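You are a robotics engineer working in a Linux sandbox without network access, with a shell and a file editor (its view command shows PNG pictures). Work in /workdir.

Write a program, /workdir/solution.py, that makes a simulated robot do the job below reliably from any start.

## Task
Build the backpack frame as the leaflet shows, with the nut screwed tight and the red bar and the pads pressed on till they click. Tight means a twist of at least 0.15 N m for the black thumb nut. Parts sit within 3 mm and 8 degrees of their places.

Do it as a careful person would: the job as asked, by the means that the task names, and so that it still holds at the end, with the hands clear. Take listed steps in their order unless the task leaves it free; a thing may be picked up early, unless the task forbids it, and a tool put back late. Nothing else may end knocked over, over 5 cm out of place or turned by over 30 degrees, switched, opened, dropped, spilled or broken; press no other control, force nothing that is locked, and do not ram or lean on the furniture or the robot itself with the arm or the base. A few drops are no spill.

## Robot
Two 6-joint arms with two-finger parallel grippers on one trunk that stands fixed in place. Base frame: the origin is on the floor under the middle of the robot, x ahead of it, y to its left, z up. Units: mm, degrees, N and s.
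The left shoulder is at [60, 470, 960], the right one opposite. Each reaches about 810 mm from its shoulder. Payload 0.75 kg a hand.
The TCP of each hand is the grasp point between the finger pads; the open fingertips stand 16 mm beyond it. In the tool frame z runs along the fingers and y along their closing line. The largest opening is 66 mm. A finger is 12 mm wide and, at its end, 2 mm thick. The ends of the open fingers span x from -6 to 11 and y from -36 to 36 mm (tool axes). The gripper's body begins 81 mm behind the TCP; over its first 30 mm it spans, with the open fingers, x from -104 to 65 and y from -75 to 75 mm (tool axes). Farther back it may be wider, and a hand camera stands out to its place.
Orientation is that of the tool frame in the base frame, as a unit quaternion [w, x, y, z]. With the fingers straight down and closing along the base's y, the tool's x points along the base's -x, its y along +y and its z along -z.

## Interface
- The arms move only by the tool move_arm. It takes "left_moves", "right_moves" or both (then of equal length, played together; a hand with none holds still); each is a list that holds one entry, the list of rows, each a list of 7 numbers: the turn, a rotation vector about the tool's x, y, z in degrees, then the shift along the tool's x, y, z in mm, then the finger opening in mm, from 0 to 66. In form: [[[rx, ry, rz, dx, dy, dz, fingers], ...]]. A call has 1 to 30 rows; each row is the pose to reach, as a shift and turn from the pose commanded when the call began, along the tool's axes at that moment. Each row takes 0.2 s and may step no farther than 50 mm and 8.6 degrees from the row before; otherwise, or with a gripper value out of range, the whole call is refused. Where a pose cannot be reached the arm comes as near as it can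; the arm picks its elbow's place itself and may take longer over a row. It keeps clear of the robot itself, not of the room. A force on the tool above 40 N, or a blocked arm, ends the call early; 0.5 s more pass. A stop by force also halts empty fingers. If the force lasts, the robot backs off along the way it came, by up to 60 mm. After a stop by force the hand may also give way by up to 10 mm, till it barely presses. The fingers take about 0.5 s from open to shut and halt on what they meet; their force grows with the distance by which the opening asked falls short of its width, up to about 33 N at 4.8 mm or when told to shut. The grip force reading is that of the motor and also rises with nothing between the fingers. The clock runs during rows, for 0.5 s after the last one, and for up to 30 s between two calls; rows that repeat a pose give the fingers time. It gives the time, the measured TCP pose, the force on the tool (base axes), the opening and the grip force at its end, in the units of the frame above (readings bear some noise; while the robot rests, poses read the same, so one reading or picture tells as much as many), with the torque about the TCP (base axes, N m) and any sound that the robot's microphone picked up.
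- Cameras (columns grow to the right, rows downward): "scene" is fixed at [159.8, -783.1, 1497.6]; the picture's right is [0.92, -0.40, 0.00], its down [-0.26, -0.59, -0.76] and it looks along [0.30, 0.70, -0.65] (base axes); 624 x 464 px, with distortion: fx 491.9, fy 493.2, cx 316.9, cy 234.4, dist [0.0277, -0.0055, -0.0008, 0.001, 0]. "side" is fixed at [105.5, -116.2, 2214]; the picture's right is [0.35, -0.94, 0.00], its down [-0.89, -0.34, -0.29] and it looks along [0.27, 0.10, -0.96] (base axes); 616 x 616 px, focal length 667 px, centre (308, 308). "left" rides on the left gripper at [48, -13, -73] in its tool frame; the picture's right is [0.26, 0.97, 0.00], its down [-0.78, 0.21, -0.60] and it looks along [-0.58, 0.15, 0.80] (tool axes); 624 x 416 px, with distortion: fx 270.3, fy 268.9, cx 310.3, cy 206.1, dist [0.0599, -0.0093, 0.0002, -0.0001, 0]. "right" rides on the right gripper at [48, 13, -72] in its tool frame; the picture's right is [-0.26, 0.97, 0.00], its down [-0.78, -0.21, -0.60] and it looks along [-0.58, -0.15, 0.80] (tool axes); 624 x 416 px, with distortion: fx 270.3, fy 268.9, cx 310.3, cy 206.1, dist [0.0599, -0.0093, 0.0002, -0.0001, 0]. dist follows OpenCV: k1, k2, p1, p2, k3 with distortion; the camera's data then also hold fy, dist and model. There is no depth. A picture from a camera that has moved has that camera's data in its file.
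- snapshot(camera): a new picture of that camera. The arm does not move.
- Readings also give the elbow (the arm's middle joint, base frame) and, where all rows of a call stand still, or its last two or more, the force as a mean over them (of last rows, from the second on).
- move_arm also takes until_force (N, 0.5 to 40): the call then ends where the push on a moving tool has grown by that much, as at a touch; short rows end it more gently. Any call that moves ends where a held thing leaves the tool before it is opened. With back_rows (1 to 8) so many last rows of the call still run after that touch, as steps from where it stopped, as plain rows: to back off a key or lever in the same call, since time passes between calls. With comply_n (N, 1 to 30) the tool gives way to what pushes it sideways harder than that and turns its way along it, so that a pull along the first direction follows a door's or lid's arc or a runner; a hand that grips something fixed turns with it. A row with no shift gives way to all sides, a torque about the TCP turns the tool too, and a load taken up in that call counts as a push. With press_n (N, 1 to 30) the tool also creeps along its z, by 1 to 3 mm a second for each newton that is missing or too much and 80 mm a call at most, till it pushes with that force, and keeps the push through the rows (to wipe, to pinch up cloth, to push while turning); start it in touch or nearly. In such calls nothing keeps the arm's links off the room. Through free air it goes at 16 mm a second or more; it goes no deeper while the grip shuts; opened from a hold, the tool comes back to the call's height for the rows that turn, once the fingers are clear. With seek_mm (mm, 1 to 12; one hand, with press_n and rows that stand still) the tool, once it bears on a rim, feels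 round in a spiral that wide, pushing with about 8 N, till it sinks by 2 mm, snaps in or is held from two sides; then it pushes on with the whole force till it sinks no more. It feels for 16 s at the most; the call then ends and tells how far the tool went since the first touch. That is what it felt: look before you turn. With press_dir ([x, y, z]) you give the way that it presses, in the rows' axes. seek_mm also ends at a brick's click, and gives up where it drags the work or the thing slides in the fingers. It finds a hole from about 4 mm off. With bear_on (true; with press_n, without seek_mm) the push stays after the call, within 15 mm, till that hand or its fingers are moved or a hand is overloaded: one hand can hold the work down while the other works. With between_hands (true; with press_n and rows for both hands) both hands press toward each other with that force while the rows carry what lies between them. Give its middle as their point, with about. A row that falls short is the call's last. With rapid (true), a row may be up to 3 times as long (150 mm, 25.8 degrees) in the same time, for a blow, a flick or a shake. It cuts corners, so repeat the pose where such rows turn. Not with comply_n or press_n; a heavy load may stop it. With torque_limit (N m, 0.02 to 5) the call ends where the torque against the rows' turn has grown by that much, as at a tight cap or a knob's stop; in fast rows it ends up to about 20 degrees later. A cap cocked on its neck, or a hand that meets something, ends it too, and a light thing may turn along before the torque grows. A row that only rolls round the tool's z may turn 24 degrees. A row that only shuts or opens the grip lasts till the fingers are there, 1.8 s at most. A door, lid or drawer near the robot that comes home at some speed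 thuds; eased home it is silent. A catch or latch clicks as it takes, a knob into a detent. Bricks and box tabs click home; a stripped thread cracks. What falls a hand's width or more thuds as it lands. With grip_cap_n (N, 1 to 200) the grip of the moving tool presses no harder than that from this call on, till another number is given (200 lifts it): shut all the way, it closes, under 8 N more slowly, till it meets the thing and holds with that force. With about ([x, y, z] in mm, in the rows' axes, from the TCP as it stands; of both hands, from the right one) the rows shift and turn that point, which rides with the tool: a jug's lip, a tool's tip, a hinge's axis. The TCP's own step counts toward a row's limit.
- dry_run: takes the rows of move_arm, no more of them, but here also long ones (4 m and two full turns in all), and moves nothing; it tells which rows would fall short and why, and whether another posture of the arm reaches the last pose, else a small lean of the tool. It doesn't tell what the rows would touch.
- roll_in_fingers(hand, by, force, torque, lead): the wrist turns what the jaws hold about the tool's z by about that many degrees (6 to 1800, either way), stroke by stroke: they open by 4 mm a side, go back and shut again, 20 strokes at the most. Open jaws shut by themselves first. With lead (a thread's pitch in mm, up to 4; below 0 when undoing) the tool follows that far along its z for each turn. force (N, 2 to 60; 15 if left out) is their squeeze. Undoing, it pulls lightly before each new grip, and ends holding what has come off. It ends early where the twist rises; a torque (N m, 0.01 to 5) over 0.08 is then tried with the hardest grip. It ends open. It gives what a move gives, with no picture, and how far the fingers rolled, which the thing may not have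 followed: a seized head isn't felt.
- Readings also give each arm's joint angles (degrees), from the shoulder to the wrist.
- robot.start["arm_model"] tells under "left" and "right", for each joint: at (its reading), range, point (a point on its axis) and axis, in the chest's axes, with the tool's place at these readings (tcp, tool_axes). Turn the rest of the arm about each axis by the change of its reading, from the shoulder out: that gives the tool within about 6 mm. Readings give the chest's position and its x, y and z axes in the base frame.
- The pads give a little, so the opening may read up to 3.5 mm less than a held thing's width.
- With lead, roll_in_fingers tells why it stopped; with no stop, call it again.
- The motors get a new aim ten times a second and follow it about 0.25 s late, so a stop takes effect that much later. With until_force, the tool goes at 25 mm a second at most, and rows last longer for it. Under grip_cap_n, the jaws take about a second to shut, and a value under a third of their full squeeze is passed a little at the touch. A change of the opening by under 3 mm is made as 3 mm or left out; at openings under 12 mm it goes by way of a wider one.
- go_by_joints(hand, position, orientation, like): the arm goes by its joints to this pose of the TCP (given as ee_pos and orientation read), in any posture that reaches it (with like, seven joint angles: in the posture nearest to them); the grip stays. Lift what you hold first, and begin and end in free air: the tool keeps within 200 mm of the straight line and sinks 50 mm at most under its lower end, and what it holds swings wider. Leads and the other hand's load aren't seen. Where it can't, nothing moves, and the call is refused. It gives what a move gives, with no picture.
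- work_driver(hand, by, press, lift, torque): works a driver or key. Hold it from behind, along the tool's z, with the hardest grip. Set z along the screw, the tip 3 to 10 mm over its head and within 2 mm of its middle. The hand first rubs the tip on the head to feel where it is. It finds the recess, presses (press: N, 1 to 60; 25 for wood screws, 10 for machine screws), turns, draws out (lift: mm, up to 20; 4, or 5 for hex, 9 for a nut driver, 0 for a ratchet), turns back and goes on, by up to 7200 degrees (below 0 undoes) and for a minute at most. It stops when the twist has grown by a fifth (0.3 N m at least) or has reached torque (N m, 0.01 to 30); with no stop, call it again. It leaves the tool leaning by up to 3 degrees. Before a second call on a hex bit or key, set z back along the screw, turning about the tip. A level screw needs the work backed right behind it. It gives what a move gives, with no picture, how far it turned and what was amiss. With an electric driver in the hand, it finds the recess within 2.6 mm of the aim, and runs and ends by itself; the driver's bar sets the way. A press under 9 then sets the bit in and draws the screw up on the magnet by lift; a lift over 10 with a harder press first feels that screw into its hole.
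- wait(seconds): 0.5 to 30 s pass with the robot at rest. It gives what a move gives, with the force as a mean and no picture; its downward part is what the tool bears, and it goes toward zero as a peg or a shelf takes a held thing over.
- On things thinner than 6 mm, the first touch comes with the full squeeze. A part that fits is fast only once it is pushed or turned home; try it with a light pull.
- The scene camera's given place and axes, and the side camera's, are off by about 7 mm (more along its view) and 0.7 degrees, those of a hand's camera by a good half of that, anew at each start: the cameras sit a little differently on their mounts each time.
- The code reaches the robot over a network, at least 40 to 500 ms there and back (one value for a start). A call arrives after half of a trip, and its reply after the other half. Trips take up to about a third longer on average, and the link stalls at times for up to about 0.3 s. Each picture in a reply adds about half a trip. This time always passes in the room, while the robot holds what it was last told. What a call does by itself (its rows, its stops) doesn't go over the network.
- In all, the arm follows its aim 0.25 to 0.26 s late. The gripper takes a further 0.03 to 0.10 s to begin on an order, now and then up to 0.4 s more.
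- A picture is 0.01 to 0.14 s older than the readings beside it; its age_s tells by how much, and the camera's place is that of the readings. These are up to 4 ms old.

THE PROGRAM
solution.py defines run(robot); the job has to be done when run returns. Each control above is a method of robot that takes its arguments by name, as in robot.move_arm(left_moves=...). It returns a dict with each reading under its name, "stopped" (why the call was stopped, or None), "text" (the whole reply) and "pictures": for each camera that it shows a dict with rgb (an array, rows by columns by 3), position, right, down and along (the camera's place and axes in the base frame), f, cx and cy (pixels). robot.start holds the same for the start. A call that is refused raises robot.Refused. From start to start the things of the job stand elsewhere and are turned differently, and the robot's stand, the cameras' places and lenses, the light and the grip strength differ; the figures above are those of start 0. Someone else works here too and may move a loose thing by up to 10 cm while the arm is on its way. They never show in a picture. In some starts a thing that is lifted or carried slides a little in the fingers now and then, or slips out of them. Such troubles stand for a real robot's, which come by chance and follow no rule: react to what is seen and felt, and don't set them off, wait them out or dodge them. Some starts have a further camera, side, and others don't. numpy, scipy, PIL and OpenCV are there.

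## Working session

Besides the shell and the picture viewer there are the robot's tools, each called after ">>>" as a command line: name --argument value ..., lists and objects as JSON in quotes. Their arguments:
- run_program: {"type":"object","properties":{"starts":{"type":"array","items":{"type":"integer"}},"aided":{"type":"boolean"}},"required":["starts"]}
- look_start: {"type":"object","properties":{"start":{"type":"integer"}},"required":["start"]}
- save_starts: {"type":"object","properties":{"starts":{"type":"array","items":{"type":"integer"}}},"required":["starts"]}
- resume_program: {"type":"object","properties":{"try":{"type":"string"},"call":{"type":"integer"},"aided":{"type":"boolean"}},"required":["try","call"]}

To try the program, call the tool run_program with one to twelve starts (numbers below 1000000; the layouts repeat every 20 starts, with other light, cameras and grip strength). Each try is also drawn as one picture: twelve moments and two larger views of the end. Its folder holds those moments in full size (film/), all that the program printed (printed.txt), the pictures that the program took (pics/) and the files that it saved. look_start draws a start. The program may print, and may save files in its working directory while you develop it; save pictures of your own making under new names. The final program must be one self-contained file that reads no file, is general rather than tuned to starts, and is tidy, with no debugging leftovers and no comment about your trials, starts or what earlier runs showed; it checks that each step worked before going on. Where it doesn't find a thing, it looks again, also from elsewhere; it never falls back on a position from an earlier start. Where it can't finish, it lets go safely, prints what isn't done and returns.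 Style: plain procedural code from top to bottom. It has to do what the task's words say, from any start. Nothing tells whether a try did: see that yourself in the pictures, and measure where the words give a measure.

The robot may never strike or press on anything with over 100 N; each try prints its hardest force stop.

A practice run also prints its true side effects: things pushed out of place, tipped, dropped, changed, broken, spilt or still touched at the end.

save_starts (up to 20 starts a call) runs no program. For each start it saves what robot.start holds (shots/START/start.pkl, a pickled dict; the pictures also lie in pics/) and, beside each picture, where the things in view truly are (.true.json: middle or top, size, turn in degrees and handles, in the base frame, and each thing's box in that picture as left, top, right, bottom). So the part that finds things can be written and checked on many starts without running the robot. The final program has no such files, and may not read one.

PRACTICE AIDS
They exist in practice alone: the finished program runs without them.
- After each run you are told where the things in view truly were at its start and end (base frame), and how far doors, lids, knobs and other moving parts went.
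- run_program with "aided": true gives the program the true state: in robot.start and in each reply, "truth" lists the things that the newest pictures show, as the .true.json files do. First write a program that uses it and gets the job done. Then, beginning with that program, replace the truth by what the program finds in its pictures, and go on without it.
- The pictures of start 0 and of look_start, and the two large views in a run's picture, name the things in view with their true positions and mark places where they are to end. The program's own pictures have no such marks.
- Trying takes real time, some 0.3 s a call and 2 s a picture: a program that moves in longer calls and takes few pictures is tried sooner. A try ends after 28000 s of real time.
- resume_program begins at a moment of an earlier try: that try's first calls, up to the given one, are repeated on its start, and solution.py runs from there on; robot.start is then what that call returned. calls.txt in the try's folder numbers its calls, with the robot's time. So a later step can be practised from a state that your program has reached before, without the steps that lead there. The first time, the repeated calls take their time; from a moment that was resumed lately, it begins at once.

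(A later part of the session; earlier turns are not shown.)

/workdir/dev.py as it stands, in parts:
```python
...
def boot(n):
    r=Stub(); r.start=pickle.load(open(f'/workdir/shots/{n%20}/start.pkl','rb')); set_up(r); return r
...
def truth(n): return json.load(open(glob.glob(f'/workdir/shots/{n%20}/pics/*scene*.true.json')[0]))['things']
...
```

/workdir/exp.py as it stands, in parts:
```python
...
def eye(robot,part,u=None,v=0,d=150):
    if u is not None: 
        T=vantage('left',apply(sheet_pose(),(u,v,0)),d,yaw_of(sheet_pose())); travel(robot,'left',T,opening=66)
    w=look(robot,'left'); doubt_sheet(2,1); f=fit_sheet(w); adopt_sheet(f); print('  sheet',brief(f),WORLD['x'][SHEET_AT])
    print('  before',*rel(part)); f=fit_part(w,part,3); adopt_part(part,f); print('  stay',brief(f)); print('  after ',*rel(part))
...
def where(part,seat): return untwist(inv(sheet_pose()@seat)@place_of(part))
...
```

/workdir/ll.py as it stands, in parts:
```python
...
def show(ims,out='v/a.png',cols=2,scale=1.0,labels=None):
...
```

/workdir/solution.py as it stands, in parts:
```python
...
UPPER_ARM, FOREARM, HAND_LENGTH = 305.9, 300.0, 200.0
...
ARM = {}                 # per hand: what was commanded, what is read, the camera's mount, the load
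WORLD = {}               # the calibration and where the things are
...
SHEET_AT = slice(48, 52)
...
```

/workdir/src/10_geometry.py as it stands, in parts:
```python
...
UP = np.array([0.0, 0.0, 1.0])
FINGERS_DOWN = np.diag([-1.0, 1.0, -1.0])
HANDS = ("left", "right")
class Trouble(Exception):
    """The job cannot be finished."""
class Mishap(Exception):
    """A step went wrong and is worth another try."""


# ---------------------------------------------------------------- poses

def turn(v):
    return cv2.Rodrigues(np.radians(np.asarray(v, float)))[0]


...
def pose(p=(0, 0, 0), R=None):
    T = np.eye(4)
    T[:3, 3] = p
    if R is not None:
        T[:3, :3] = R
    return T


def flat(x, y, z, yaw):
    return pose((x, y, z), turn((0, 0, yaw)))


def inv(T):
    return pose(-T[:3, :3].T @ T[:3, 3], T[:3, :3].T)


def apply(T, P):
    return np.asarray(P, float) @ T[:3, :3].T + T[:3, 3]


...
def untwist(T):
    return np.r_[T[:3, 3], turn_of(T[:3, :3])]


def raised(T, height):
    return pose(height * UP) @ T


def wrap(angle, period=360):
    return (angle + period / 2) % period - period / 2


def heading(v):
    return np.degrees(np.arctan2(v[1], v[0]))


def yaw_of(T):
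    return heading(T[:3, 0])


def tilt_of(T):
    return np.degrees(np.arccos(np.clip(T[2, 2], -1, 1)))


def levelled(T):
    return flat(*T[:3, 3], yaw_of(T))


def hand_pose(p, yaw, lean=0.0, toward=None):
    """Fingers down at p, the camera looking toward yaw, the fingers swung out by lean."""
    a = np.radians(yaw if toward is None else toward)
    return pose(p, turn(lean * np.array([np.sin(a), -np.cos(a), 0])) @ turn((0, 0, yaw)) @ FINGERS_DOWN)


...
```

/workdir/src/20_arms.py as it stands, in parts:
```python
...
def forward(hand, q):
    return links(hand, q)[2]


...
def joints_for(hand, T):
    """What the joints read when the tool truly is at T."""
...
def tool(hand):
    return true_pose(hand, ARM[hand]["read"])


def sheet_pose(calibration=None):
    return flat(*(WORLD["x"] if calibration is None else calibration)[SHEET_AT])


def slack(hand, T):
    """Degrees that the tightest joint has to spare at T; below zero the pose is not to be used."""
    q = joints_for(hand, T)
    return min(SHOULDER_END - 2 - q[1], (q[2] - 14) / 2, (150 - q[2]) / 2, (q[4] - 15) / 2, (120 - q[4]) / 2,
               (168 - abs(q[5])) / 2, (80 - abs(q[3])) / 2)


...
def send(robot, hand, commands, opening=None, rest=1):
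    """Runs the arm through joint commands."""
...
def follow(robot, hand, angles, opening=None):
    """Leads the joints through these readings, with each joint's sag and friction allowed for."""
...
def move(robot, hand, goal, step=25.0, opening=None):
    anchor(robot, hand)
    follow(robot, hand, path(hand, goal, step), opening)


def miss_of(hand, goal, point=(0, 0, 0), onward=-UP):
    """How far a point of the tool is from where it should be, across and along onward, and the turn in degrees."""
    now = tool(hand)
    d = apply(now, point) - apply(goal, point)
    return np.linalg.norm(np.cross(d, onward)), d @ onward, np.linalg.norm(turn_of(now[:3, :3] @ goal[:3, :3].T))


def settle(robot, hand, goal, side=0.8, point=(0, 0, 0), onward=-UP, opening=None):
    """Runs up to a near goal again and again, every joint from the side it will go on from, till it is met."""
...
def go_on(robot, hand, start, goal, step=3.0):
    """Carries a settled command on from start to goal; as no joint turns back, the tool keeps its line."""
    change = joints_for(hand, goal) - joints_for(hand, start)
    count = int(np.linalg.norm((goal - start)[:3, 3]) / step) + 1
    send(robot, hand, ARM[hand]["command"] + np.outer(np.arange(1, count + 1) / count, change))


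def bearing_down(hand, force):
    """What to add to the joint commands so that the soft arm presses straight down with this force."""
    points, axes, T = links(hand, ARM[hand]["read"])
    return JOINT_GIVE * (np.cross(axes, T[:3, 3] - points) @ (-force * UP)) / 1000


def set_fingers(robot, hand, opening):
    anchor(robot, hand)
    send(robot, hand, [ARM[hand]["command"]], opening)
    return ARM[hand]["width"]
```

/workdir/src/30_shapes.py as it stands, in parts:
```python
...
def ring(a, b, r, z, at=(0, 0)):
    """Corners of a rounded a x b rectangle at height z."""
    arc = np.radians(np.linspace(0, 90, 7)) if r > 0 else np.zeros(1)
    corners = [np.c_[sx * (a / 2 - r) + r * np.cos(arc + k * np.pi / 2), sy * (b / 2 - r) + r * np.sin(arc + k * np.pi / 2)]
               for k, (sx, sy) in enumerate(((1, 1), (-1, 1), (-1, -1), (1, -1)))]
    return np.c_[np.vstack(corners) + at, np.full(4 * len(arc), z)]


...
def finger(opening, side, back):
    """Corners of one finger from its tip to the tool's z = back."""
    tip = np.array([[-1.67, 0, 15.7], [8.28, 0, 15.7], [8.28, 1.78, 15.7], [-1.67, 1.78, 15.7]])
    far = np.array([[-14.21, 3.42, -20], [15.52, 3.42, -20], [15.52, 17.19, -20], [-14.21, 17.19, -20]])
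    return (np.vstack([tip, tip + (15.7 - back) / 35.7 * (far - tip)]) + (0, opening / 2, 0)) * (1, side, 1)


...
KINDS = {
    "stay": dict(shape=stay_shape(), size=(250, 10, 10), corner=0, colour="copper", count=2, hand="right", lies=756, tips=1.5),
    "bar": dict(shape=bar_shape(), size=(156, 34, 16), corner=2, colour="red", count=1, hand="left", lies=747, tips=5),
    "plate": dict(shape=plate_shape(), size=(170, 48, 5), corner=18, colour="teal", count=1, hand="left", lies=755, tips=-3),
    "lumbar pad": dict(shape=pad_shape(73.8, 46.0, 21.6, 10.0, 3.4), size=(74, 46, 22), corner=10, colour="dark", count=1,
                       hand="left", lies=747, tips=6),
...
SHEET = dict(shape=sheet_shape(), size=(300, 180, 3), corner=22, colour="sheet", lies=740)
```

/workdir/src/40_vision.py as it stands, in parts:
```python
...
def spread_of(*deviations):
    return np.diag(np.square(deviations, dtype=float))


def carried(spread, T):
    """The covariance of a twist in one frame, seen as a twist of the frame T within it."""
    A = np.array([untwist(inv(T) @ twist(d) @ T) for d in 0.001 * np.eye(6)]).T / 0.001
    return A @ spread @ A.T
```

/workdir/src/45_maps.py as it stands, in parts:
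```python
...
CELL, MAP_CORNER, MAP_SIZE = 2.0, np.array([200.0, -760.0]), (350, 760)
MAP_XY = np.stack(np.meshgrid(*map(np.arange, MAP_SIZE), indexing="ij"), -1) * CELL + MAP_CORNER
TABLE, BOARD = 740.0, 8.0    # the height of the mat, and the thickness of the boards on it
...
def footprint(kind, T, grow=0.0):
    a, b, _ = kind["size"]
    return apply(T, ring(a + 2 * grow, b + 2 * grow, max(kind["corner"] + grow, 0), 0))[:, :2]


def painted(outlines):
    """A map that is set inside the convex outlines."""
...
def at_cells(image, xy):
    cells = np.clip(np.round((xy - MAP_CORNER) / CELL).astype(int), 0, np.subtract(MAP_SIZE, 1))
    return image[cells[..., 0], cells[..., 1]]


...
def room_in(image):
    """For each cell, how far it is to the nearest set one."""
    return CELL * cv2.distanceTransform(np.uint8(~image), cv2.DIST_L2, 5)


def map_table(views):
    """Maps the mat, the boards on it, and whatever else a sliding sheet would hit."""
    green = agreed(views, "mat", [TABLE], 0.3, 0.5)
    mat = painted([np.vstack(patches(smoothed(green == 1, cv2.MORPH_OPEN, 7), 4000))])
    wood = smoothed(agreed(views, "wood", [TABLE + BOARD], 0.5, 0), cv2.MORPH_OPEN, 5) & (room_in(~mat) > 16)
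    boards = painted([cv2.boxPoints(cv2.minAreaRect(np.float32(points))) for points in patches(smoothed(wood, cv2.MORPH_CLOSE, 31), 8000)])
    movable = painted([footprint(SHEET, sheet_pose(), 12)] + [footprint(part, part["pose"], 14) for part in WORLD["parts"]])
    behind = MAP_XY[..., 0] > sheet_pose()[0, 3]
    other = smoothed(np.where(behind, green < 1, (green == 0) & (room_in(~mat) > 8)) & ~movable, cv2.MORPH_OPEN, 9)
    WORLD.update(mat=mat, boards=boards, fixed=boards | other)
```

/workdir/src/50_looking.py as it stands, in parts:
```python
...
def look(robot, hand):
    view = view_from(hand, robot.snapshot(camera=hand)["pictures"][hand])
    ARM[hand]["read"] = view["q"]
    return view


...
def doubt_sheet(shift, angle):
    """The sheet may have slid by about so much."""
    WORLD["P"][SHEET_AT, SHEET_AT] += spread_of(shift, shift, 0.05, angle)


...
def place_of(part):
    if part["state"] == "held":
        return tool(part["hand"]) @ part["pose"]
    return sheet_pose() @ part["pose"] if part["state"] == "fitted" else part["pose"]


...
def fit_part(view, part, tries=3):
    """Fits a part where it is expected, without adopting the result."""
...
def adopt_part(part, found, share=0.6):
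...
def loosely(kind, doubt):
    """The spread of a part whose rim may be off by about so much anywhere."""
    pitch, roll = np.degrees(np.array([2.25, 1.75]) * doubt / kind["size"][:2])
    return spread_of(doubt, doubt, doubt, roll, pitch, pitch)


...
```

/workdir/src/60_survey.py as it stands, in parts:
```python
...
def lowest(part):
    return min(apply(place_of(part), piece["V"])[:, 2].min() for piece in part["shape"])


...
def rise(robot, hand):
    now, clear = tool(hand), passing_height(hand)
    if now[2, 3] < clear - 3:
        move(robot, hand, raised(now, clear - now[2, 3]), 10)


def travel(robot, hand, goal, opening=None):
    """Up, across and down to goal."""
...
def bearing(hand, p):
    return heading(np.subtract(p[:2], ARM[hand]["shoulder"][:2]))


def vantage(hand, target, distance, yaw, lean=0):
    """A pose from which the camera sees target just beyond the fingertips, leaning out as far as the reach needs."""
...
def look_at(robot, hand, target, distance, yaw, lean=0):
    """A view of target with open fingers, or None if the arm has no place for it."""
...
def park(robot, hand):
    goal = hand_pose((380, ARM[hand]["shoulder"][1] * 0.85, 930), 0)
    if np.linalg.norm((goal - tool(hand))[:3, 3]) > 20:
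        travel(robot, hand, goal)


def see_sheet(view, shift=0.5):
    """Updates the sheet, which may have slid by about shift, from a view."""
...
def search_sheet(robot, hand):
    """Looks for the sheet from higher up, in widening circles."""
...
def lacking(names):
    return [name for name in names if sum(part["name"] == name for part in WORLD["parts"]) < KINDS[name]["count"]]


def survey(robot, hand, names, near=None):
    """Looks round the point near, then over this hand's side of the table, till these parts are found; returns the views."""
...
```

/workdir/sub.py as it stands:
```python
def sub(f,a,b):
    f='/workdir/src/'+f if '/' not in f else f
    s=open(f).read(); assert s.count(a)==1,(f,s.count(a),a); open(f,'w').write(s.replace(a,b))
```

```bash
cd /workdir && cat > src/70_grasping.py <<'E'
# ---------------------------------------------------------------- taking and laying down

REACH = 570.0        # how far from its shoulder a wrist may be while the hand presses
FINGERTIP = np.array([3.3, 0.0, 15.7])
SLIP = spread_of(3, 0.8, 3.5, 1.5, 4, 1)     # how a part may shift between the fingers, in the tool's frame


def in_reach(hand, xy, more=0.0):
    return (np.linalg.norm(xy - ARM[hand]["shoulder"][:2], axis=-1) < REACH + more) & (xy[..., 0] > 300 - more)


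def loose_parts():
    return [part for part in WORLD["parts"] if part["state"] == "loose"]


def forget(part):
    """Gives a part up as lost, so that it is searched for before the work goes on."""
    WORLD["parts"] = [other for other in WORLD["parts"] if other is not part]
    WORLD["last seen " + part["name"]] = place_of(part)[:3, 3]
    if ARM[part["hand"]]["holds"] is part:
        ARM[part["hand"]]["holds"] = None


def look_again(view, part):
    """Corrects a loose part from a close view; returns by how much."""
    ways = []
    for yaw in (0, 180) if part["name"] == "bar" else (0,):
        trial = dict(part, pose=part["pose"] @ flat(0, 0, 0, yaw), spread=part["spread"] + loosely(part, 2))
        WORLD["parts"] = [trial if other is part else other for other in WORLD["parts"]]
        found = fit_part(view, trial)
        WORLD["parts"] = [part if other is trial else other for other in WORLD["parts"]]
        if adopt_part(trial, found):
            ways.append((found["met"], np.linalg.norm(found["x"][:3]) + yaw, trial))
    if not ways:
        forget(part)
        raise Mishap(f"the {part['name']} is not where it was")
    _, change, best = max(ways, key=lambda way: way[0])
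    part.update(best)
    return change


def ground(points):
    """The height of what lies under these points."""
    sheet = sheet_pose()
    on_sheet = (np.abs(apply(inv(sheet), points)[:, :2]) < (154, 94)).all(1)
    return sheet[2, 3] - 3 + np.maximum(3 * on_sheet, BOARD * at_cells(WORLD["by boards"], points[:, :2]))


def finger_points(G, opening):
    levels = np.array([finger(opening, side, back)[4:] for side in (-1, 1) for back in (15.7, 11, 6, 0, -8)])
    return apply(G, np.vstack([levels, (levels + np.roll(levels, 1, 1)) / 2]).reshape(-1, 3))


def gap_to_others(part, points):
    things = [(other["shape"], place_of(other)) for other in WORLD["parts"] if other is not part] + [(SHEET["shape"], sheet_pose())]
    return min((apply(inv(T), points) @ piece["planes"][:, :3].T + piece["planes"][:, 3]).max(1).min()
               for shape, T in things for piece in shape if "planes" in piece)


def grips(part):
    """Ways to take a part across its width, handiest first: the cost, the hand in the part's frame, and that without the roll."""
    length, width, height = part["size"]
    is_round, out = length == width, []
    hand = pose((0, 0, 0), FINGERS_DOWN) @ pose(-FINGERTIP * (not is_round, 1, 1))
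    for spin in range(0, 360, 30 if is_round else 180):
        for offset in (0,) if is_round else (0, -7, 7, -14, 14):
            for lean in range(-32, 33, 8):
                for roll in range(-20, 21, 10) if height > 10 else (0,):
                    at, leant = flat(offset, 0, part["tips"], spin), pose(R=turn((0, lean, 0))) @ hand
                    out.append((abs(offset) / 7 + abs(lean) / 12 + abs(roll) / 6, at @ pose(R=turn((roll, 0, 0))) @ leant, at @ leant))
    return sorted(out, key=lambda grip: grip[0])


def seats_for(part, seat):
    """The seat in every turn that the part fits it in."""
    if part["name"] == "nut":
        centre = sheet_pose() @ seat
        return [seat @ flat(0, 0, 0, bearing("left", centre[:3, 3]) - NUT_STROKE[0] - yaw_of(centre))]
    return [seat] if part["name"] == "bar" else [seat, seat @ flat(0, 0, 0, 180)]


def seat_cost(part, seat, X):
    """How awkward it is to bring a part that sits at X in the left hand onto a seat; inf if it cannot be done."""
    if part["name"] == "nut":
        return 0.0 if tilt_of(X) > 173 and abs(X[0, 3]) < 2.5 else np.inf
    G = sheet_pose() @ seat @ inv(X)
    lean = 180 - tilt_of(G)
    return lean / 8 + abs(joints_for("left", G)[5]) / 200 if lean < 22 and slack("left", G) > 0.5 else np.inf


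def choose_grasp(part, seat):
    """The hand's pose and opening that take a loose part clear of its neighbours, if possible ready for its seat."""
    T = part["pose"]
    if tilt_of(T) < np.clip(220 / part["size"][1], 4, 9):
        centre = pose((0, 0, part["size"][2] / 2))
        T = levelled(T @ centre) @ inv(centre)
    best = (np.inf, None, None)
    for cost, grip, squared in grips(part):
        if cost > best[0]:
            break
        G = T @ grip
        lean = 180 - tilt_of(G)
        if lean > 34 or G[0, 3] < 280 or slack("left", G) < 0.5:
            continue
        cost += lean / 15 + abs(joints_for("left", G)[5]) / 200
        if seat is not None:
            cost += min(8, *(seat_cost(part, way, inv(squared)) for way in seats_for(part, seat)))
        for margin in (8, 5.5, 3.5):
            opening = part["size"][1] + 2 * margin
            points = finger_points(G, opening)
            lift = max(0, (ground(points) + 1.5 - points[:, 2]).max())
            if cost + lift / 2 + (8 - margin) / 3 < best[0]:
                tight = max(0, 3 - gap_to_others(part, points + lift * UP))
                best = min(best, (cost + lift / 2 + (8 - margin) / 3 + tight, raised(G, lift), opening), key=lambda choice: choice[0])
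    if best[1] is None:
        raise Trouble(f"the {part['name']} is out of reach")
    return best[1:]


def close_on(robot, hand, G, opening, above, width):
    """Lowers the open fingers onto a grasp and shuts them on something of that width."""
    settle(robot, hand, raised(G, above), opening=opening)
    go_on(robot, hand, raised(G, above), G)
    if miss_of(hand, G)[1] < -min(6, 0.6 * above):
        raise Mishap("the fingers came down on something")
    if abs(set_fingers(robot, hand, 0) + 1 - width) > 3.5 + 0.03 * width:
        raise Mishap("the fingers did not close as they should")


def take(part):
    """Books a part as held, squared and centred by the flat fingers."""
    arm, centre = ARM[part["hand"]], np.array([0, 0, part["size"][2] / 2])
    X = inv(tool(part["hand"])) @ part["pose"]
    if part["name"] == "nut":
        X = X @ flat(0, 0, 0, heading(-X[0]))
    R = turn(np.degrees(np.cross(X[:3, 1], (0, np.sign(X[1, 1]), 0)))) @ X[:3, :3]
    part.update(state="held", pose=pose(apply(X, centre) * (1, 0, 1) - R @ centre, R), gripped=arm["width"])
    arm["holds"] = part


def see_held(view, part):
    """Measures how a part sits in the fingers now; returns whether it showed."""
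    part["spread"] = carried(SLIP, part["pose"]) + loosely(part, 1.5) * (part["name"] == "nut")
    return adopt_part(part, fit_part(view, part), 0.55)


def release(robot, part, state="loose"):
    """Opens the fingers a little and lifts them away."""
    arm, T = ARM[part["hand"]], place_of(part)
    part.update(state=state, pose=T if state == "loose" else inv(sheet_pose()) @ T, spread=loosely(part, 2))
    arm["holds"] = None
    set_fingers(robot, part["hand"], arm["width"] + 12)
    rise(robot, part["hand"])


def pick(robot, part, seat=None):
    """Lifts a loose part with the left hand."""
    above = part["size"][2] - part["tips"] + 3
    for _ in range(3):
        travel(robot, "left", raised(choose_grasp(part, seat)[0], above + 18), opening=66)
        if look_again(look(robot, "left"), part) < 3:
            break
    G, opening = choose_grasp(part, seat)
    if miss_of("left", G)[2] > 10:
        travel(robot, "left", raised(G, above + 10))
    close_on(robot, "left", G, opening, above, part["size"][1])
    take(part)
    rise(robot, "left")


def lay_down(robot, part, kept_free=()):
    """Lays a held part on a bare patch of the mat, where upright fingers reach it again."""
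    hand, T = part["hand"], place_of(part)
    taken = [footprint(SHEET, sheet_pose()), *kept_free] + [footprint(other, other["pose"]) for other in loose_parts()]
    room = room_in(WORLD["fixed"] | painted(taken) | ~WORLD["mat"])
    length, width, _ = part["size"]
    rim = np.vstack([rim_of(part), [(along, side * (width / 2 + 6)) for along in (-8, 8) for side in (-1, 1)]])
    cells = MAP_XY[::3, ::3][in_reach(hand, MAP_XY[::3, ::3], -10) & (room[::3, ::3] > width / 2 + 2)]
    places = np.array([(x, y, yaw) for x, y in cells for yaw in range(0, 360, 15)]).reshape(-1, 3)
    clear = at_cells(room, spots(places, *rim.T)).min(1)
    cost = np.linalg.norm(places[:, :2] - T[:2, 3], axis=1) / 100 + np.abs(wrap(places[:, 2] - yaw_of(T))) / 200 - np.minimum(clear, 18) / 3
    drop = min(lowest(part), finger_points(tool(hand), width)[:, 2].min()) - sheet_pose()[2, 3] + 1.5
    for x, y, yaw in places[clear > 2][np.argsort(cost[clear > 2])][:3000]:
        G = flat(x, y, T[2, 3] - drop, yaw) @ inv(levelled(T)) @ tool(hand)
        if slack(hand, G) > 2:
            travel(robot, hand, raised(G, 12))
            move(robot, hand, G, 3)
            release(robot, part)
            part.update(pose=flat(x, y, sheet_pose()[2, 3] - 3, yaw), spread=loosely(part, 3))
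            return
    raise Trouble(f"there is no room to lay the {part['name']} down")


E
cat > src/65_planning.py <<'E'
# ---------------------------------------------------------------- planning where the sheet lies

HANDLES = (-125.0, 11.0)    # the sheet is slid by the pocket or the loop of its near stay
HANDLE_SIDE = -62.0
STAY_LEAN = 20.0            # the fingers point this far along the stay that they hold
NUT_STROKE = (-120.0, 150.0)     # the last joint's readings at both ends of a turn of the nut


def spots(places, u, v):
    """Where the points (u, v) of a flat thing are when it lies at each of places (x, y, yaw)."""
    c, s = np.cos(np.radians(places[..., 2:])), np.sin(np.radians(places[..., 2:]))
    return np.stack([places[..., :1] + c * u - s * v, places[..., 1:2] + s * u + c * v], -1)


def rim_of(kind):
    corners = footprint(kind, np.eye(4))
    sides = [np.linspace(a, b, int(np.linalg.norm(b - a) / 12) + 1, endpoint=False) for a, b in zip(corners, np.roll(corners, -1, 0))]
    return np.vstack(sides)[::2 if kind["size"][0] < 100 else 1]


def sheet_place():
    return WORLD["x"][[48, 49, 51]]


def stay_lane(places, seat):
    """The strip of table over which a stay is fed in."""
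    return spots(places, np.arange(150, 311, 10), seat[1, 3])


def suits(job, places, room, more=0.0):
    """Whether a job can be done with the sheet at each of places."""
    name, seat = job
    u, v = seat[:2, 3]
    if name == "stay":
        wrist = spots(places, np.array([85, 260]) + HAND_LENGTH * np.sin(np.radians(STAY_LEAN)), v)
        return in_reach("right", wrist, more).all(-1) & (at_cells(room, stay_lane(places, seat)).min(-1) > 24 - more)
    borne = at_cells(WORLD["mat"], spots(places, u + (10 - more) * np.array([1, 1, -1, -1]), v + 35 * np.array([1, -1, 1, -1])))
    return in_reach("left", spots(places, u, v), more)[..., 0] & borne.all(-1)


def handles_in_reach(places, more=0.0):
    xy = spots(places, np.array(HANDLES), HANDLE_SIDE)
    out = xy - ARM["left"]["shoulder"][:2]
    return in_reach("left", xy, more) & (np.abs(wrap(np.degrees(np.arctan2(out[..., 1], out[..., 0])) - places[..., 2:])) < 145 + more)


def route(room, worth):
    """The sheet's places along the cheapest way to a place of great worth; None if there is none."""
    steps = np.stack(np.mgrid[-17:18, -20:21, -20:21], -1)
    places, rim = sheet_place() + steps * (10, 10, 5), rim_of(SHEET).T
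    clear, front = np.zeros((2,) + steps.shape[:3])
    for k, layer in enumerate(places):
        xy = spots(layer, *rim)
        clear[k], front[k] = at_cells(room, xy).min(-1), xy[..., 0].min(-1)
    borne = at_cells(room_in(~WORLD["mat"]), places[..., :2]) > 45
    usable = (clear > 3) & (front > 235) & borne & handles_in_reach(places).any(-1)
    usable |= (np.abs(steps).max(-1) < 3) & (clear >= clear[17, 20, 20]) & handles_in_reach(places, 18).any(-1)
    toll = np.where(usable, 1 + 0.08 * np.maximum(18 - clear, 0) ** 2, np.inf)
    toll[[0, -1]] = toll[:, [0, -1]] = toll[:, :, [0, -1]] = np.inf
    toll, edges = toll.ravel(), []
    nodes = np.flatnonzero(np.isfinite(toll))
    for step in steps[16:19, 19:22, 19:22].reshape(-1, 3)[14:]:
        beside = nodes + step @ (41 * 41, 41, 1)
        length = np.linalg.norm(step * (10, 10, 12)) * (toll[nodes] + toll[beside]) / 2
        edges.append(np.c_[nodes, beside, length][np.isfinite(length)])
    a, b, length = np.vstack(edges).T
    graph = coo_matrix((length, (a.astype(int), b.astype(int))), (toll.size, toll.size))
    cost, before = csgraph.dijkstra(graph, directed=False, indices=toll.size // 2, return_predecessors=True)
    total = cost + 20 * toll - worth(places).ravel()
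    way = [total.argmin()]
    while before[way[-1]] >= 0:
        way.append(before[way[-1]])
    return places.reshape(-1, 3)[way[::-1]] if np.isfinite(total.min()) else None


def route_for(jobs, room):
    """A route to where the first of these jobs can be done, and as many of the next as may be."""
    def worth(places):
        in_a_row = np.cumprod([suits(job, places, room) for job in jobs], 0).sum(0)
        return np.where(in_a_row > 0, 400.0 * in_a_row, -np.inf)

    return route(room, worth)


def room_for_sheet(parts):
    return room_in(WORLD["fixed"] | painted([footprint(part, part["pose"]) for part in parts]))


E
cat > src/80_steps.py <<'E'
# ---------------------------------------------------------------- sliding the sheet

def slide(robot, places):
    """Slides the sheet along a route, as far as one handle stays in reach."""
    runs = np.cumprod(handles_in_reach(places, 18), 0).sum(0)
    handle = hand_pose((HANDLES[runs.argmax()], HANDLE_SIDE, FINGERTIP[2] + 4), 0)
    park(robot, "right")
    travel(robot, "left", raised(sheet_pose() @ handle, 45), opening=66)
    if not see_sheet(look(robot, "left"), 2) or np.linalg.norm(sheet_place() - places[0]) > 6:
        search_sheet(robot, "left")
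        return
    close_on(robot, "left", sheet_pose() @ handle, 32, 15, 20)
    fine = np.array([np.interp(np.arange(1, 2 * runs.max() - 1) / 2, np.arange(len(places)), column) for column in places.T]).T
    grip, z = inv(tool("left")) @ sheet_pose(), sheet_pose()[2, 3] + 1.5
    try:
        follow(robot, "left", [joints_for("left", flat(x, y, z, yaw) @ handle) for x, y, yaw in fine])
    finally:
        T = tool("left") @ grip
        WORLD["x"][[48, 49, 51]] = T[0, 3], T[1, 3], yaw_of(T)
        doubt_sheet(4, 2)
    set_fingers(robot, "left", 32)
    rise(robot, "left")
    set_fingers(robot, "left", 66)
    if not see_sheet(look(robot, "left")):
        search_sheet(robot, "left")


def clear_the_way(robot, jobs):
    """Lays aside the loose part that is most in the way of the sheet."""
    places = route_for(jobs, room_for_sheet([]))
    if places is None:
        raise Trouble(f"the sheet cannot be brought to where the {jobs[0][0]} can be fitted")
    swept = list(spots(places, *footprint(SHEET, np.eye(4), 12).T))
    room = room_in(painted(swept))
    parts = [part for part in loose_parts() if part["hand"] == "left"]
    part = min(parts, key=lambda part: at_cells(room, footprint(part, part["pose"])).mean())
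    pick(robot, part)
    see_held(look(robot, "left"), part)
    lay_down(robot, part, swept)


def bring_sheet(robot, jobs):
    """Sees to it that the sheet lies where the first of these jobs can be done."""
    for _ in range(8):
        room = room_for_sheet([part for part in loose_parts() if not on_sheet(part)])
        if suits(jobs[0], sheet_place(), room, 10):
            return
        places = route_for(jobs, room)
        if places is None:
            clear_the_way(robot, jobs)
        else:
            slide(robot, places)
    raise Trouble("the sheet does not come to where it is needed")


def put_sheet_back(robot):
    def away(places):
        return np.linalg.norm((places - WORLD["home"]) * (1, 1, 2), axis=-1)

    for _ in range(4):
        places = route(room_for_sheet([]), lambda places: -40 * away(places)) if away(sheet_place()) > 20 else None
        if places is None or len(places) < 2:
            return
        slide(robot, places)


def on_sheet(part):
    return (np.abs((inv(sheet_pose()) @ place_of(part))[:2, 3]) < (150, 90)).all()


def nearest_loose(name, seat):
    return min((part for part in loose_parts() if part["name"] == name),
               key=lambda part: np.linalg.norm((part["pose"] - sheet_pose() @ seat)[:2, 3]))


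def offset(part, seat):
    """How far a part is from its seat: shift and turn in the seat's frame."""
    return untwist(inv(sheet_pose() @ seat) @ place_of(part))


# ---------------------------------------------------------------- the stays

STAY_HOME = -136.5      # where along the sheet a stay's tip meets the end of its pocket


def stay_ends(part):
    """The tip and the rear end of a stay, in the sheet's frame."""
    return apply(inv(sheet_pose()) @ place_of(part), [(125, 0, 5), (-125, 0, 5)])


def in_channel(part):
    """Whether a stay has passed through one of the loops."""
    ends = stay_ends(part)
    return ends[:, 0].min() < 12 and (np.abs(np.abs(ends[:, 1]) - 62) < 9).all() and (ends[:, 2] < 12).all()


def stay_grasp(part):
    """The hand across the stay near its rear end, the fingertips' lowest corner just above its underside."""
    G = levelled(part["pose"]) @ hand_pose((0, 0, 0), 0, STAY_LEAN)
    G[:3, 3] = apply(part["pose"], (-100, 0, 5)) + (part["tips"] - 5) * UP - G[:3, :3] @ (8.3, 0, FINGERTIP[2])
    return G


def grip_stay(robot, part):
    def handiness(T):
        if in_channel(part):
            return -np.cos(np.radians(yaw_of(T) - yaw_of(sheet_pose())))
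        return min(slack("right", stay_grasp(dict(part, pose=T))), 3) + np.cos(np.radians(yaw_of(T) - bearing("right", T[:3, 3])))

    part["pose"] = max((part["pose"], part["pose"] @ flat(0, 0, 0, 180)), key=handiness)
    for along, turns in ((-105, (0, 20, -20)), (-90, (70, -70, 45, -45))):
        target, yaw = apply(part["pose"], (along, 0, 5)), yaw_of(part["pose"])
        view = next(filter(None, (look_at(robot, "right", target, 150, yaw + more) for more in turns)), None)
        if view and look_again(view, part) > 15:
            raise Mishap("the stay has moved")
    G = stay_grasp(part)
    if slack("right", G) < 0:
        raise Trouble("a stay is out of reach")
    travel(robot, "right", raised(G, 25), opening=34)
    close_on(robot, "right", G, 34, 10, 10)
    take(part)


def feeding(part, seat, tip, height=0.0):
    """The hand's pose that has the stay's tip at that point of its channel, dipping slightly."""
    return sheet_pose() @ flat(tip, seat[1, 3], height, 180) @ pose(R=turn((0, 0.4, 0))) @ pose((-125, 0, 0)) @ inv(part["pose"])


def watch_stay(robot, part):
    """The left camera measures the held stay against the sheet; returns how far along the tip is."""
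    view = look(robot, "left")
    if not see_sheet(view, 2):
        raise Mishap("the sheet does not show")
    part["spread"] = spread_of(2, 2, 2, 0, 0.8, 1)
    adopt_part(part, fit_part(view, part))
    return stay_ends(part)[0, 0]


def post_watch(robot, seat):
    """Sets the left camera over the pocket, looking up the channel."""
    target, yaw = apply(sheet_pose(), (-140, 0.7 * seat[1, 3], 0)), yaw_of(sheet_pose())
    T = next((T for T in (vantage("left", target, 150, yaw + more) for more in (0, 20, -20)) if T is not None), None)
    if T is None:
        raise Trouble("the left camera cannot watch the stay")
    travel(robot, "left", T, opening=66)


def enter_loop(robot, part, seat):
    onward = -sheet_pose()[:3, 0]
    rise(robot, "right")
    travel(robot, "right", feeding(part, seat, 50, 35))
    see_held(look(robot, "right"), part)
    for _ in range(3):
        before = feeding(part, seat, 45, 4)
        settle(robot, "right", before, point=apply(part["pose"], (125, 0, 5)), side=1.5)
        watch_stay(robot, part)
        if np.linalg.norm(stay_ends(part)[0] - (45, seat[1, 3], 9)) < 5:
            break
    settle(robot, "right", feeding(part, seat, 35), point=apply(part["pose"], (125, 0, 5)), side=1, onward=onward)
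    move(robot, "right", feeding(part, seat, -5), 5)
    if watch_stay(robot, part) > 10:
        move(robot, "right", feeding(part, seat, 50), 7)
        raise Mishap("the stay missed its loop")


def insert_stay(robot, name, seat):
    part = ARM["right"]["holds"] or nearest_loose(name, seat)
    post_watch(robot, seat)
    if part["state"] == "loose":
        grip_stay(robot, part)
    if not in_channel(part):
        enter_loop(robot, part, seat)
    if stay_ends(part)[0, 0] > -125:
        move(robot, "right", feeding(part, seat, -98), 7)
        watch_stay(robot, part)
    move(robot, "right", feeding(part, seat, STAY_HOME - 4), 4)
    watch_stay(robot, part)
    release(robot, part)
    set_fingers(robot, "right", 66)
    view = look(robot, "right")
    see_sheet(view, 1.5)
    look_again(view, part)
    if not in_channel(part) or stay_ends(part)[0, 0] > STAY_HOME + 1.8:
        raise Mishap("the stay is not home in its pocket")
    part.update(state="fitted", pose=seat)


# ---------------------------------------------------------------- the bar, the plate and the pads

def over(part, seat, height):
    """The left hand's pose that holds the part so high above its seat."""
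    X = pose(part["pose"][:3, 3], FINGERS_DOWN) if part["name"] == "nut" else part["pose"]
    return raised(sheet_pose() @ seat, height) @ inv(X)


def see_both(robot, part, seat):
    """Measures the sheet and the held part in one picture; returns how far that moved the part's aim."""
    before, view = offset(part, seat), look(robot, "left")
    if not see_sheet(view):
        WORLD["sheet lost"] = True
        raise Mishap("the sheet is not where it was")
    shown = see_held(view, part)
    if seat_cost(part, seat, part["pose"]) == np.inf:
        raise Awkward(f"the {part['name']} sits badly in the fingers")
    change = offset(part, seat) - before
    return np.linalg.norm(change[:3]) + 0.3 * np.linalg.norm(change[3:]) if shown else np.inf


def fetch(robot, name, seat):
    """Brings a part over its seat; returns it, and the seat turned the way it will take it."""
    part = ARM["left"]["holds"] or nearest_loose(name, seat)
    if part["state"] == "loose":
        pick(robot, part, seat)
    if not see_held(look(robot, "left"), part):
        raise Awkward(f"the {name} does not show in the fingers")
    cost, seat = min(((seat_cost(part, way, part["pose"]), way) for way in seats_for(part, seat)), key=lambda choice: choice[0])
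    if cost == np.inf:
        raise Awkward(f"the {name} cannot be fitted as it is held")
    travel(robot, "left", over(part, seat, CARRIED - (sheet_pose() @ seat)[2, 3]))
    see_both(robot, part, seat)
    return part, seat


def lower(robot, part, seat, heights, end):
    """Lines the part up by eye at each of these heights above its seat, then lowers it straight to the height end."""
    for height in heights:
        for _ in range(3):
            settle(robot, "left", over(part, seat, height), point=part["pose"][:3, 3])
            if see_both(robot, part, seat) < 2.5:
                break
    settle(robot, "left", over(part, seat, heights[-1]), point=part["pose"][:3, 3], side=0.35)
    WORLD["heard"] = ""
    go_on(robot, "left", over(part, seat, heights[-1]), over(part, seat, end))


def clicked():
    return "snap" in WORLD["heard"] or "click" in WORLD["heard"]


def press_on(robot, name, seat):
    part, seat = fetch(robot, name, seat)
    lower(robot, part, seat, (14,) if name == "bar" else (11,), 0)
    resting = ARM["left"]["command"]
    try:
        for force in (19, 27):
            push = bearing_down("left", force)
            send(robot, "left", [resting + share * push for share in (0.25, 0.5, 0.75, 1, 1, 1, 0.5, 0)])
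            if clicked():
                break
    except Mishap:
        if not clicked():
            raise
    doubt_sheet(3, 1.5)
    if not clicked():
        raise Mishap(f"the {name} did not click")
    try:
        release(robot, part, "fitted")
    finally:
        part["pose"] = seat


def seated(robot, part, seat):
    """Measures a part that was let go over its seat; returns its offset."""
    view = look(robot, "left")
    if not see_sheet(view, 1.5):
        WORLD["sheet lost"] = True
        raise Mishap("the sheet is not where it was")
    if not adopt_part(part, fit_part(view, part), 0.5) or np.linalg.norm(offset(part, seat)[:2]) > 3:
        forget(part)
        raise Mishap(f"the {part['name']} is not on its seat")
    return offset(part, seat)


def lay_plate(robot, name, seat):
    part, seat = fetch(robot, name, seat)
    lower(robot, part, seat, (19, 7), -1)
    if offset(part, seat)[2] > 2.2:
        raise Mishap("the plate did not drop over its key")
    release(robot, part, "fitted")
    set_fingers(robot, "left", 66)
    off = seated(robot, part, seat)
    if off[2] > 2.2 or np.linalg.norm(off[3:]) > 7:
        forget(part)
        raise Mishap("the plate does not lie flat on its key")


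# ---------------------------------------------------------------- the nut

TIGHT = 0.28     # N m as read at the wrist, which leaves the 0.15 that is asked for after friction and noise
ROLL = np.eye(6)[5]


def turn_nut(robot, force, stride):
    """One stroke, pressing down so that the sheet stays put; returns the greatest twist felt."""
    arm, push, felt = ARM["left"], bearing_down("left", force), 0.0
    send(robot, "left", [arm["command"] + push / 2, arm["command"] + push])
    while felt < TIGHT and arm["command"][5] < NUT_STROKE[1] - 5:
        step = min(stride, NUT_STROKE[1] - arm["command"][5]) * (0.5 if felt > TIGHT / 2 else 1)
        rows = int(step / 8) + 1
        send(robot, "left", arm["command"] + np.outer(np.arange(1, rows + 1) / rows * step, ROLL), rest=2)
        felt = max(felt, -arm["torque"] @ forward("left", arm["read"])[:3, 2])
    send(robot, "left", [arm["command"] - push + ROLL * (arm["read"] - arm["command"])])
    return felt


def screw_nut(robot, name, seat):
    part = next(part for part in WORLD["parts"] if part["name"] == name)
    if part["state"] != "fitted":
        part, way = fetch(robot, name, seat)
        lower(robot, part, way, (12,), 6)
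        ARM["left"]["holds"] = None
        part.update(state="fitted", pose=raised(seat, 7.5))
        turn_nut(robot, 4, 300)
    heights, tight = [], 0
    while tight < 2:
        set_fingers(robot, "left", 44)
        height = offset(part, seat)[2]
        grasp = raised(sheet_pose() @ seats_for(part, seat)[0] @ hand_pose((0, 0, FINGERTIP[2]), 0), max(height + 2, 5.5))
        travel_round_nut(robot, grasp)
        part["spread"] = spread_of(0.7, 0.7, 2.5, 0.5, 0.5, 0)
        heights.append(seated(robot, part, seat)[2])
        if len(heights) > 4 and heights[-1] > heights[-5] - 0.8:
            part.update(state="loose" if heights[-1] > 6 else "fitted", pose=place_of(part) if heights[-1] > 6 else part["pose"])
            raise Mishap("the nut does not run down its thread")
        settle(robot, "left", grasp, side=0.6)
        set_fingers(robot, "left", 0)
        if heights[-1] > 2.2:
            turn_nut(robot, 4, 300)
        else:
            tight = tight + 1 if turn_nut(robot, 12, 20) >= TIGHT else 0
    set_fingers(robot, "left", 44)
    rise(robot, "left")


def travel_round_nut(robot, grasp):
    """Brings the open fingers back to the start of a stroke: by the last joint alone if they are still round the nut."""
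    arm = ARM["left"]
    across, along, _ = miss_of("left", grasp)
    if across > 5 or abs(along) > 5:
        travel(robot, "left", raised(grasp, 15))
        return
    back = NUT_STROKE[0] - arm["command"][5]
    rows = int(abs(back) / 22) + 1
    send(robot, "left", arm["command"] + np.outer(np.arange(1, rows + 1) / rows * back, ROLL))


E
cat > src/90_run.py <<'E'
# ---------------------------------------------------------------- the whole job

# The leaflet's order: each part, and its seat in the sheet's frame.
JOBS = (("stay", flat(-11.5, -62, 0, 180)), ("stay", flat(-11.5, 62, 0, 180)), ("bar", flat(122, 0, 0, 90)),
        ("plate", flat(-82, 0, 13, 90)), ("nut", flat(-82, 0, 19, 0)), ("lumbar pad", flat(-18, 0, 0, 90)),
        ("shoulder pad", flat(62, 27, 0, 0)), ("shoulder pad", flat(62, -27, 0, 0)))
STEPS = {"stay": insert_stay, "bar": press_on, "plate": lay_plate, "nut": screw_nut, "lumbar pad": press_on, "shoulder pad": press_on}


def draw_back(robot):
    """Lifts both hands clear after a mishap; a part that is still held well stays in the fingers."""
    for hand in HANDS:
        arm = ARM[hand]
        part = arm["holds"]
        if part and arm["width"] < part["gripped"] - 4:
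            forget(part)
        elif part and part["name"] == "stay" and in_channel(part):
            release(robot, part)
        if not arm["holds"] and arm["opening"] == 0:
            set_fingers(robot, hand, min(arm["width"] + 12, 66))
        rise(robot, hand)


def find_missing(robot):
    """Searches for whatever was not where it was expected."""
    if WORLD.pop("sheet lost", False):
        search_sheet(robot, "right" if ARM["left"]["holds"] else "left")
        if ARM["left"]["holds"]:
            park(robot, "right")
    for name in lacking(KINDS):
        hand = KINDS[name]["hand"]
        park(robot, "left" if hand == "right" else "right")
        survey(robot, hand, [name], WORLD["last seen " + name])


def fit_next(robot, jobs):
    name, seat = jobs[0]
    find_missing(robot)
    if not ARM["left"]["holds"]:
        bring_sheet(robot, jobs)
    if name != "stay":
        park(robot, "right")
    try:
        STEPS[name](robot, name, seat)
    except Awkward:
        lay_down(robot, ARM["left"]["holds"])
        raise


def persist(robot, step, *arguments):
    """Does a step, drawing back and trying again after each mishap."""
    for attempt in range(8):
        try:
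            if attempt:
                draw_back(robot)
            return step(robot, *arguments)
        except (Mishap, robot.Refused) as mishap:
            print(f"Trying again: {mishap}")
    raise Trouble("a step failed again and again")


def withdraw(robot):
    """Lays down whatever is still held and takes the hands away."""
    draw_back(robot)
    for hand in HANDS:
        if ARM[hand]["holds"]:
            lay_down(robot, ARM[hand]["holds"])
        park(robot, hand)


def run(robot):
    done = 0
    try:
        persist(robot, look_round)
        for done in range(len(JOBS)):
            persist(robot, fit_next, JOBS[done:])
        done = len(JOBS)
        persist(robot, put_sheet_back)
        print("The frame is built.")
    except Trouble as trouble:
        print(f"Stopped, as {trouble}. Not done: {', '.join(name for name, _ in JOBS[done:]) or 'putting the sheet back'}.")
    try:
        persist(robot, withdraw)
    except Trouble as trouble:
        print(f"The hands could not be cleared, as {trouble}.")
E
python - <<'E'
from sub import sub
sub('10_geometry.py','''    """A step went wrong and is worth another try."""
''','''    """A step went wrong and is worth another try."""


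class Awkward(Mishap):
    """A part has to be laid down and taken anew."""
''')
sub('45_maps.py','WORLD.update(mat=mat, boards=boards, fixed=boards | other)','WORLD.update({"mat": mat, "by boards": room_in(boards) < 6, "fixed": boards | other})')
E
cat > t.py <<'E'
exec(open('dev.py').read())
def fake(n):
    boot(n); th=truth(n); WORLD['parts']=[]
    s=[t for t in th if 'frame sheet' in t['name']][0]['centre']; WORLD['x'][SHEET_AT]=s[0],s[1],743.5,-90; WORLD['home']=sheet_place()
    X=MAP_XY[...,0]-s[0]; Y=MAP_XY[...,1]-s[1]
    mat=(X>-185)&(Y<465)&(Y>-575); B=[]
    N={'frame stay':'stay','teal hip plate':'plate','red top bar':'bar','black thumb nut':'nut','shoulder pad':'shoulder pad','lumbar pad':'lumbar pad'}
    for t in th:
        if t['name'] in N:
            k=N[t['name']]; K=KINDS[k]; yaw=t['yaw']+(0 if k in('shoulder pad','nut') else 90)
            WORLD['parts'].append(dict(K,name=k,state='loose',pose=flat(*t['centre'][:2],t['centre'][2]-K['size'][2]/2,yaw),spread=loosely(K,2)))
        if t['name']=='pad board': B.append(apply(flat(*t['centre'],t['yaw']),ring(180,310,0,0)))
    st=[p for p in WORLD['parts'] if p['name']=='stay']; B.append(apply(flat(*(st[0]['pose']+st[1]['pose'])[:3,3]/2,yaw_of(st[0]['pose'])),ring(290,130,0,0)))
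    boards=painted(B); WORLD.update({'mat':mat,'by boards':room_in(boards)<6,'fixed':boards|((X>(120 if s[0]>560 else 175))&(abs(Y)<215))})
if __name__=='__main__':
  ims=[]
  for n in range(20):
    fake(n); out=[]; t=time.time()
    im=np.zeros(MAP_SIZE+(3,),np.uint8); im[WORLD['mat']]=(0,80,0); im[WORLD['fixed']]=(160,130,70); im[painted([footprint(p,p['pose']) for p in WORLD['parts']])]=(0,0,255); im[painted([footprint(SHEET,sheet_pose())])]=(90,90,110)
    def dr(c): cv2.polylines(im,[((footprint(SHEET,sheet_pose())-MAP_CORNER)/CELL)[:,::-1].round().astype(np.int32)],True,c)
    cols=[(255,255,0),(255,0,0),(0,255,255),(255,0,255),(255,255,255)]*3; ci=0
    for k,job in enumerate(JOBS):
        for it in range(5):
            room=room_for_sheet(loose_parts())
            if suits(job,sheet_place(),room,10): break
            P=route_for(JOBS[k:],room)
            if P is None:
                P=route_for(JOBS[k:],room_for_sheet([]))
                if P is None: out.append('IMPOSSIBLE '+job[0]); break
                r=room_in(painted(list(spots(P,*footprint(SHEET,np.eye(4),12).T))))
                p=min(loose_parts(),key=lambda p: at_cells(r,footprint(p,p['pose'])).mean()); out.append('ASIDE '+p['name']); p['pose'][:2,3]=500,WORLD['home'][1]+430; continue
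            runs=np.cumprod(handles_in_reach(P,18),0).sum(0); P=P[:runs.max()]
            cl=at_cells(room,spots(P,*rim_of(SHEET).T)).min(1)
            WORLD['x'][[48,49,51]]=P[-1]; out.append('%s:%s h%d n%d cl%d/%d'%(job[0][:5],P[-1].round().astype(int).tolist(),runs.argmax(),len(P),cl[2:].min(initial=99),cl[-1])); dr(cols[ci]); ci+=1
        p=nearest_loose(*job)
        if job[0]!='stay':
            G,o=choose_grasp(p,job[1]); X=inv(G)@p['pose']; c=min(seat_cost(p,w,X if job[0]!='nut' else pose(X[:3,3],X[:3,:3])) for w in seats_for(p,job[1]))
            if 180-tilt_of(G)>1 or c>2 or o-p['size'][1]<15: out.append('[%s lean%d m%.1f c%.1f]'%(job[0],180-tilt_of(G),(o-p['size'][1])/2,c))
        p.update(state='fitted',pose=job[1])
    print(n,WORLD['home'][:2].astype(int),' '.join(out),'%.1fs'%(time.time()-t)); ims.append(im[:260,180:680][::-1,::-1])
  ll.show(ims,cols=4,labels=range(20),scale=.9)
E
cp t.py fakeplan.py; python t.py
```

```text
0 [ 520   30] stay:[500, 40, -110] h0 n5 cl38/38 bar:[480, 70, -145] h0 n8 cl17/17 plate:[430, 70, -145] h0 n6 cl18/20 1.5s
1 [ 520   30] stay:[500, 30, -105] h0 n4 cl22/22 bar:[470, 50, -150] h0 n10 cl20/22 plate:[430, 40, -135] h0 n5 cl5/5 shoul:[430, 60, -155] h0 n5 cl18/18 [shoulder pad lean0 m3.5 c0.4] 1.6s
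2 [ 470   30] stay:[460, 30, -95] h0 n2 cl99/51 bar:[420, 60, -145] h0 n11 cl20/20 0.9s
3 [ 520   30] stay:[500, 30, -105] h0 n4 cl42/42 bar:[500, 70, -150] h1 n10 cl24/24 plate:[430, 70, -150] h1 n8 cl22/22 1.3s
4 [520 -20] stay:[500, -20, -95] h0 n3 cl23/23 bar:[450, -20, -145] h0 n11 cl18/32 bar:[480, 10, -170] h1 n6 cl20/20 plate:[400, -70, -125] h1 n10 cl19/19 plate:[380, -70, -100] h0 n6 cl17/17 ASIDE lumbar pad lumba:[410, 10, -165] h0 n14 cl34/34 lumba:[410, 40, -180] h1 n4 cl34/34 3.0s
5 [ 570   80] stay:[510, 50, -115] h0 n7 cl24/44 bar:[520, 60, -175] h1 n13 cl16/16 plate:[450, 90, -145] h1 n8 cl22/22 shoul:[480, 90, -145] h0 n4 cl22/22 1.6s
6 [ 520   80] stay:[490, 60, -110] h0 n5 cl24/38 bar:[460, 100, -140] h0 n8 cl8/8 [bar lean12 m8.0 c1.6] 1.2s
7 [470 -20] bar:[450, -20, -145] h0 n12 cl18/30 bar:[440, 10, -160] h1 n4 cl24/24 plate:[370, -20, -110] h1 n11 cl18/18 shoul:[400, 20, -165] h0 n12 cl18/24 1.4s
8 [ 570   80] stay:[540, 80, -105] h0 n4 cl20/20 stay:[510, 80, -125] h0 n5 cl18/18 bar:[520, 80, -175] h1 n11 cl16/16 plate:[450, 90, -145] h1 n8 cl22/22 shoul:[480, 90, -145] h0 n4 cl22/22 1.9s
9 [ 470   30] stay:[420, 20, -105] h0 n7 cl20/20 bar:[420, 60, -150] h0 n11 cl14/14 0.9s
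10 [ 470   30] stay:[460, 30, -95] h0 n2 cl99/30 bar:[420, 60, -150] h0 n13 cl12/12 0.9s
11 [ 470   80] stay:[400, 90, -115] h0 n9 cl8/8 0.6s
12 [ 470   30] stay:[460, 30, -95] h0 n2 cl99/28 bar:[420, 60, -150] h0 n13 cl12/12 0.9s
13 [520 -20] stay:[480, -20, -90] h0 n5 cl16/16 bar:[440, -30, -145] h0 n12 cl18/25 bar:[480, 20, -165] h1 n6 cl19/21 plate:[380, -20, -85] h1 n17 cl18/21 shoul:[420, 30, -170] h1 n18 cl18/22 1.8s
14 [ 570   30] stay:[550, 30, -105] h0 n4 cl20/22 stay:[520, 30, -125] h0 n5 cl18/20 bar:[520, 60, -175] h1 n11 cl16/16 plate:[430, 20, -95] h1 n18 cl10/10 [nut lean10 m8.0 cinf] shoul:[470, 70, -170] h1 n16 cl30/34 2.0s
15 [ 520  130] stay:[510, 110, -100] h0 n3 cl54/54 stay:[460, 120, -125] h0 n6 cl37/37 1.0s
16 [ 470   30] stay:[460, 30, -95] h0 n2 cl99/25 bar:[420, 70, -155] h0 n14 cl8/8 0.9s
17 [ 520   30] stay:[500, 30, -105] h0 n4 cl29/30 bar:[500, 70, -150] h1 n10 cl21/21 plate:[430, 70, -150] h1 n9 cl5/5 1.2s
18 [ 520  130] stay:[450, 90, -105] h0 n8 cl14/14 bar:[440, 110, -120] h0 n4 cl21/21 1.0s
19 [ 520   80] stay:[490, 60, -110] h0 n5 cl24/38 bar:[460, 100, -140] h0 n8 cl8/8 0.9s
```

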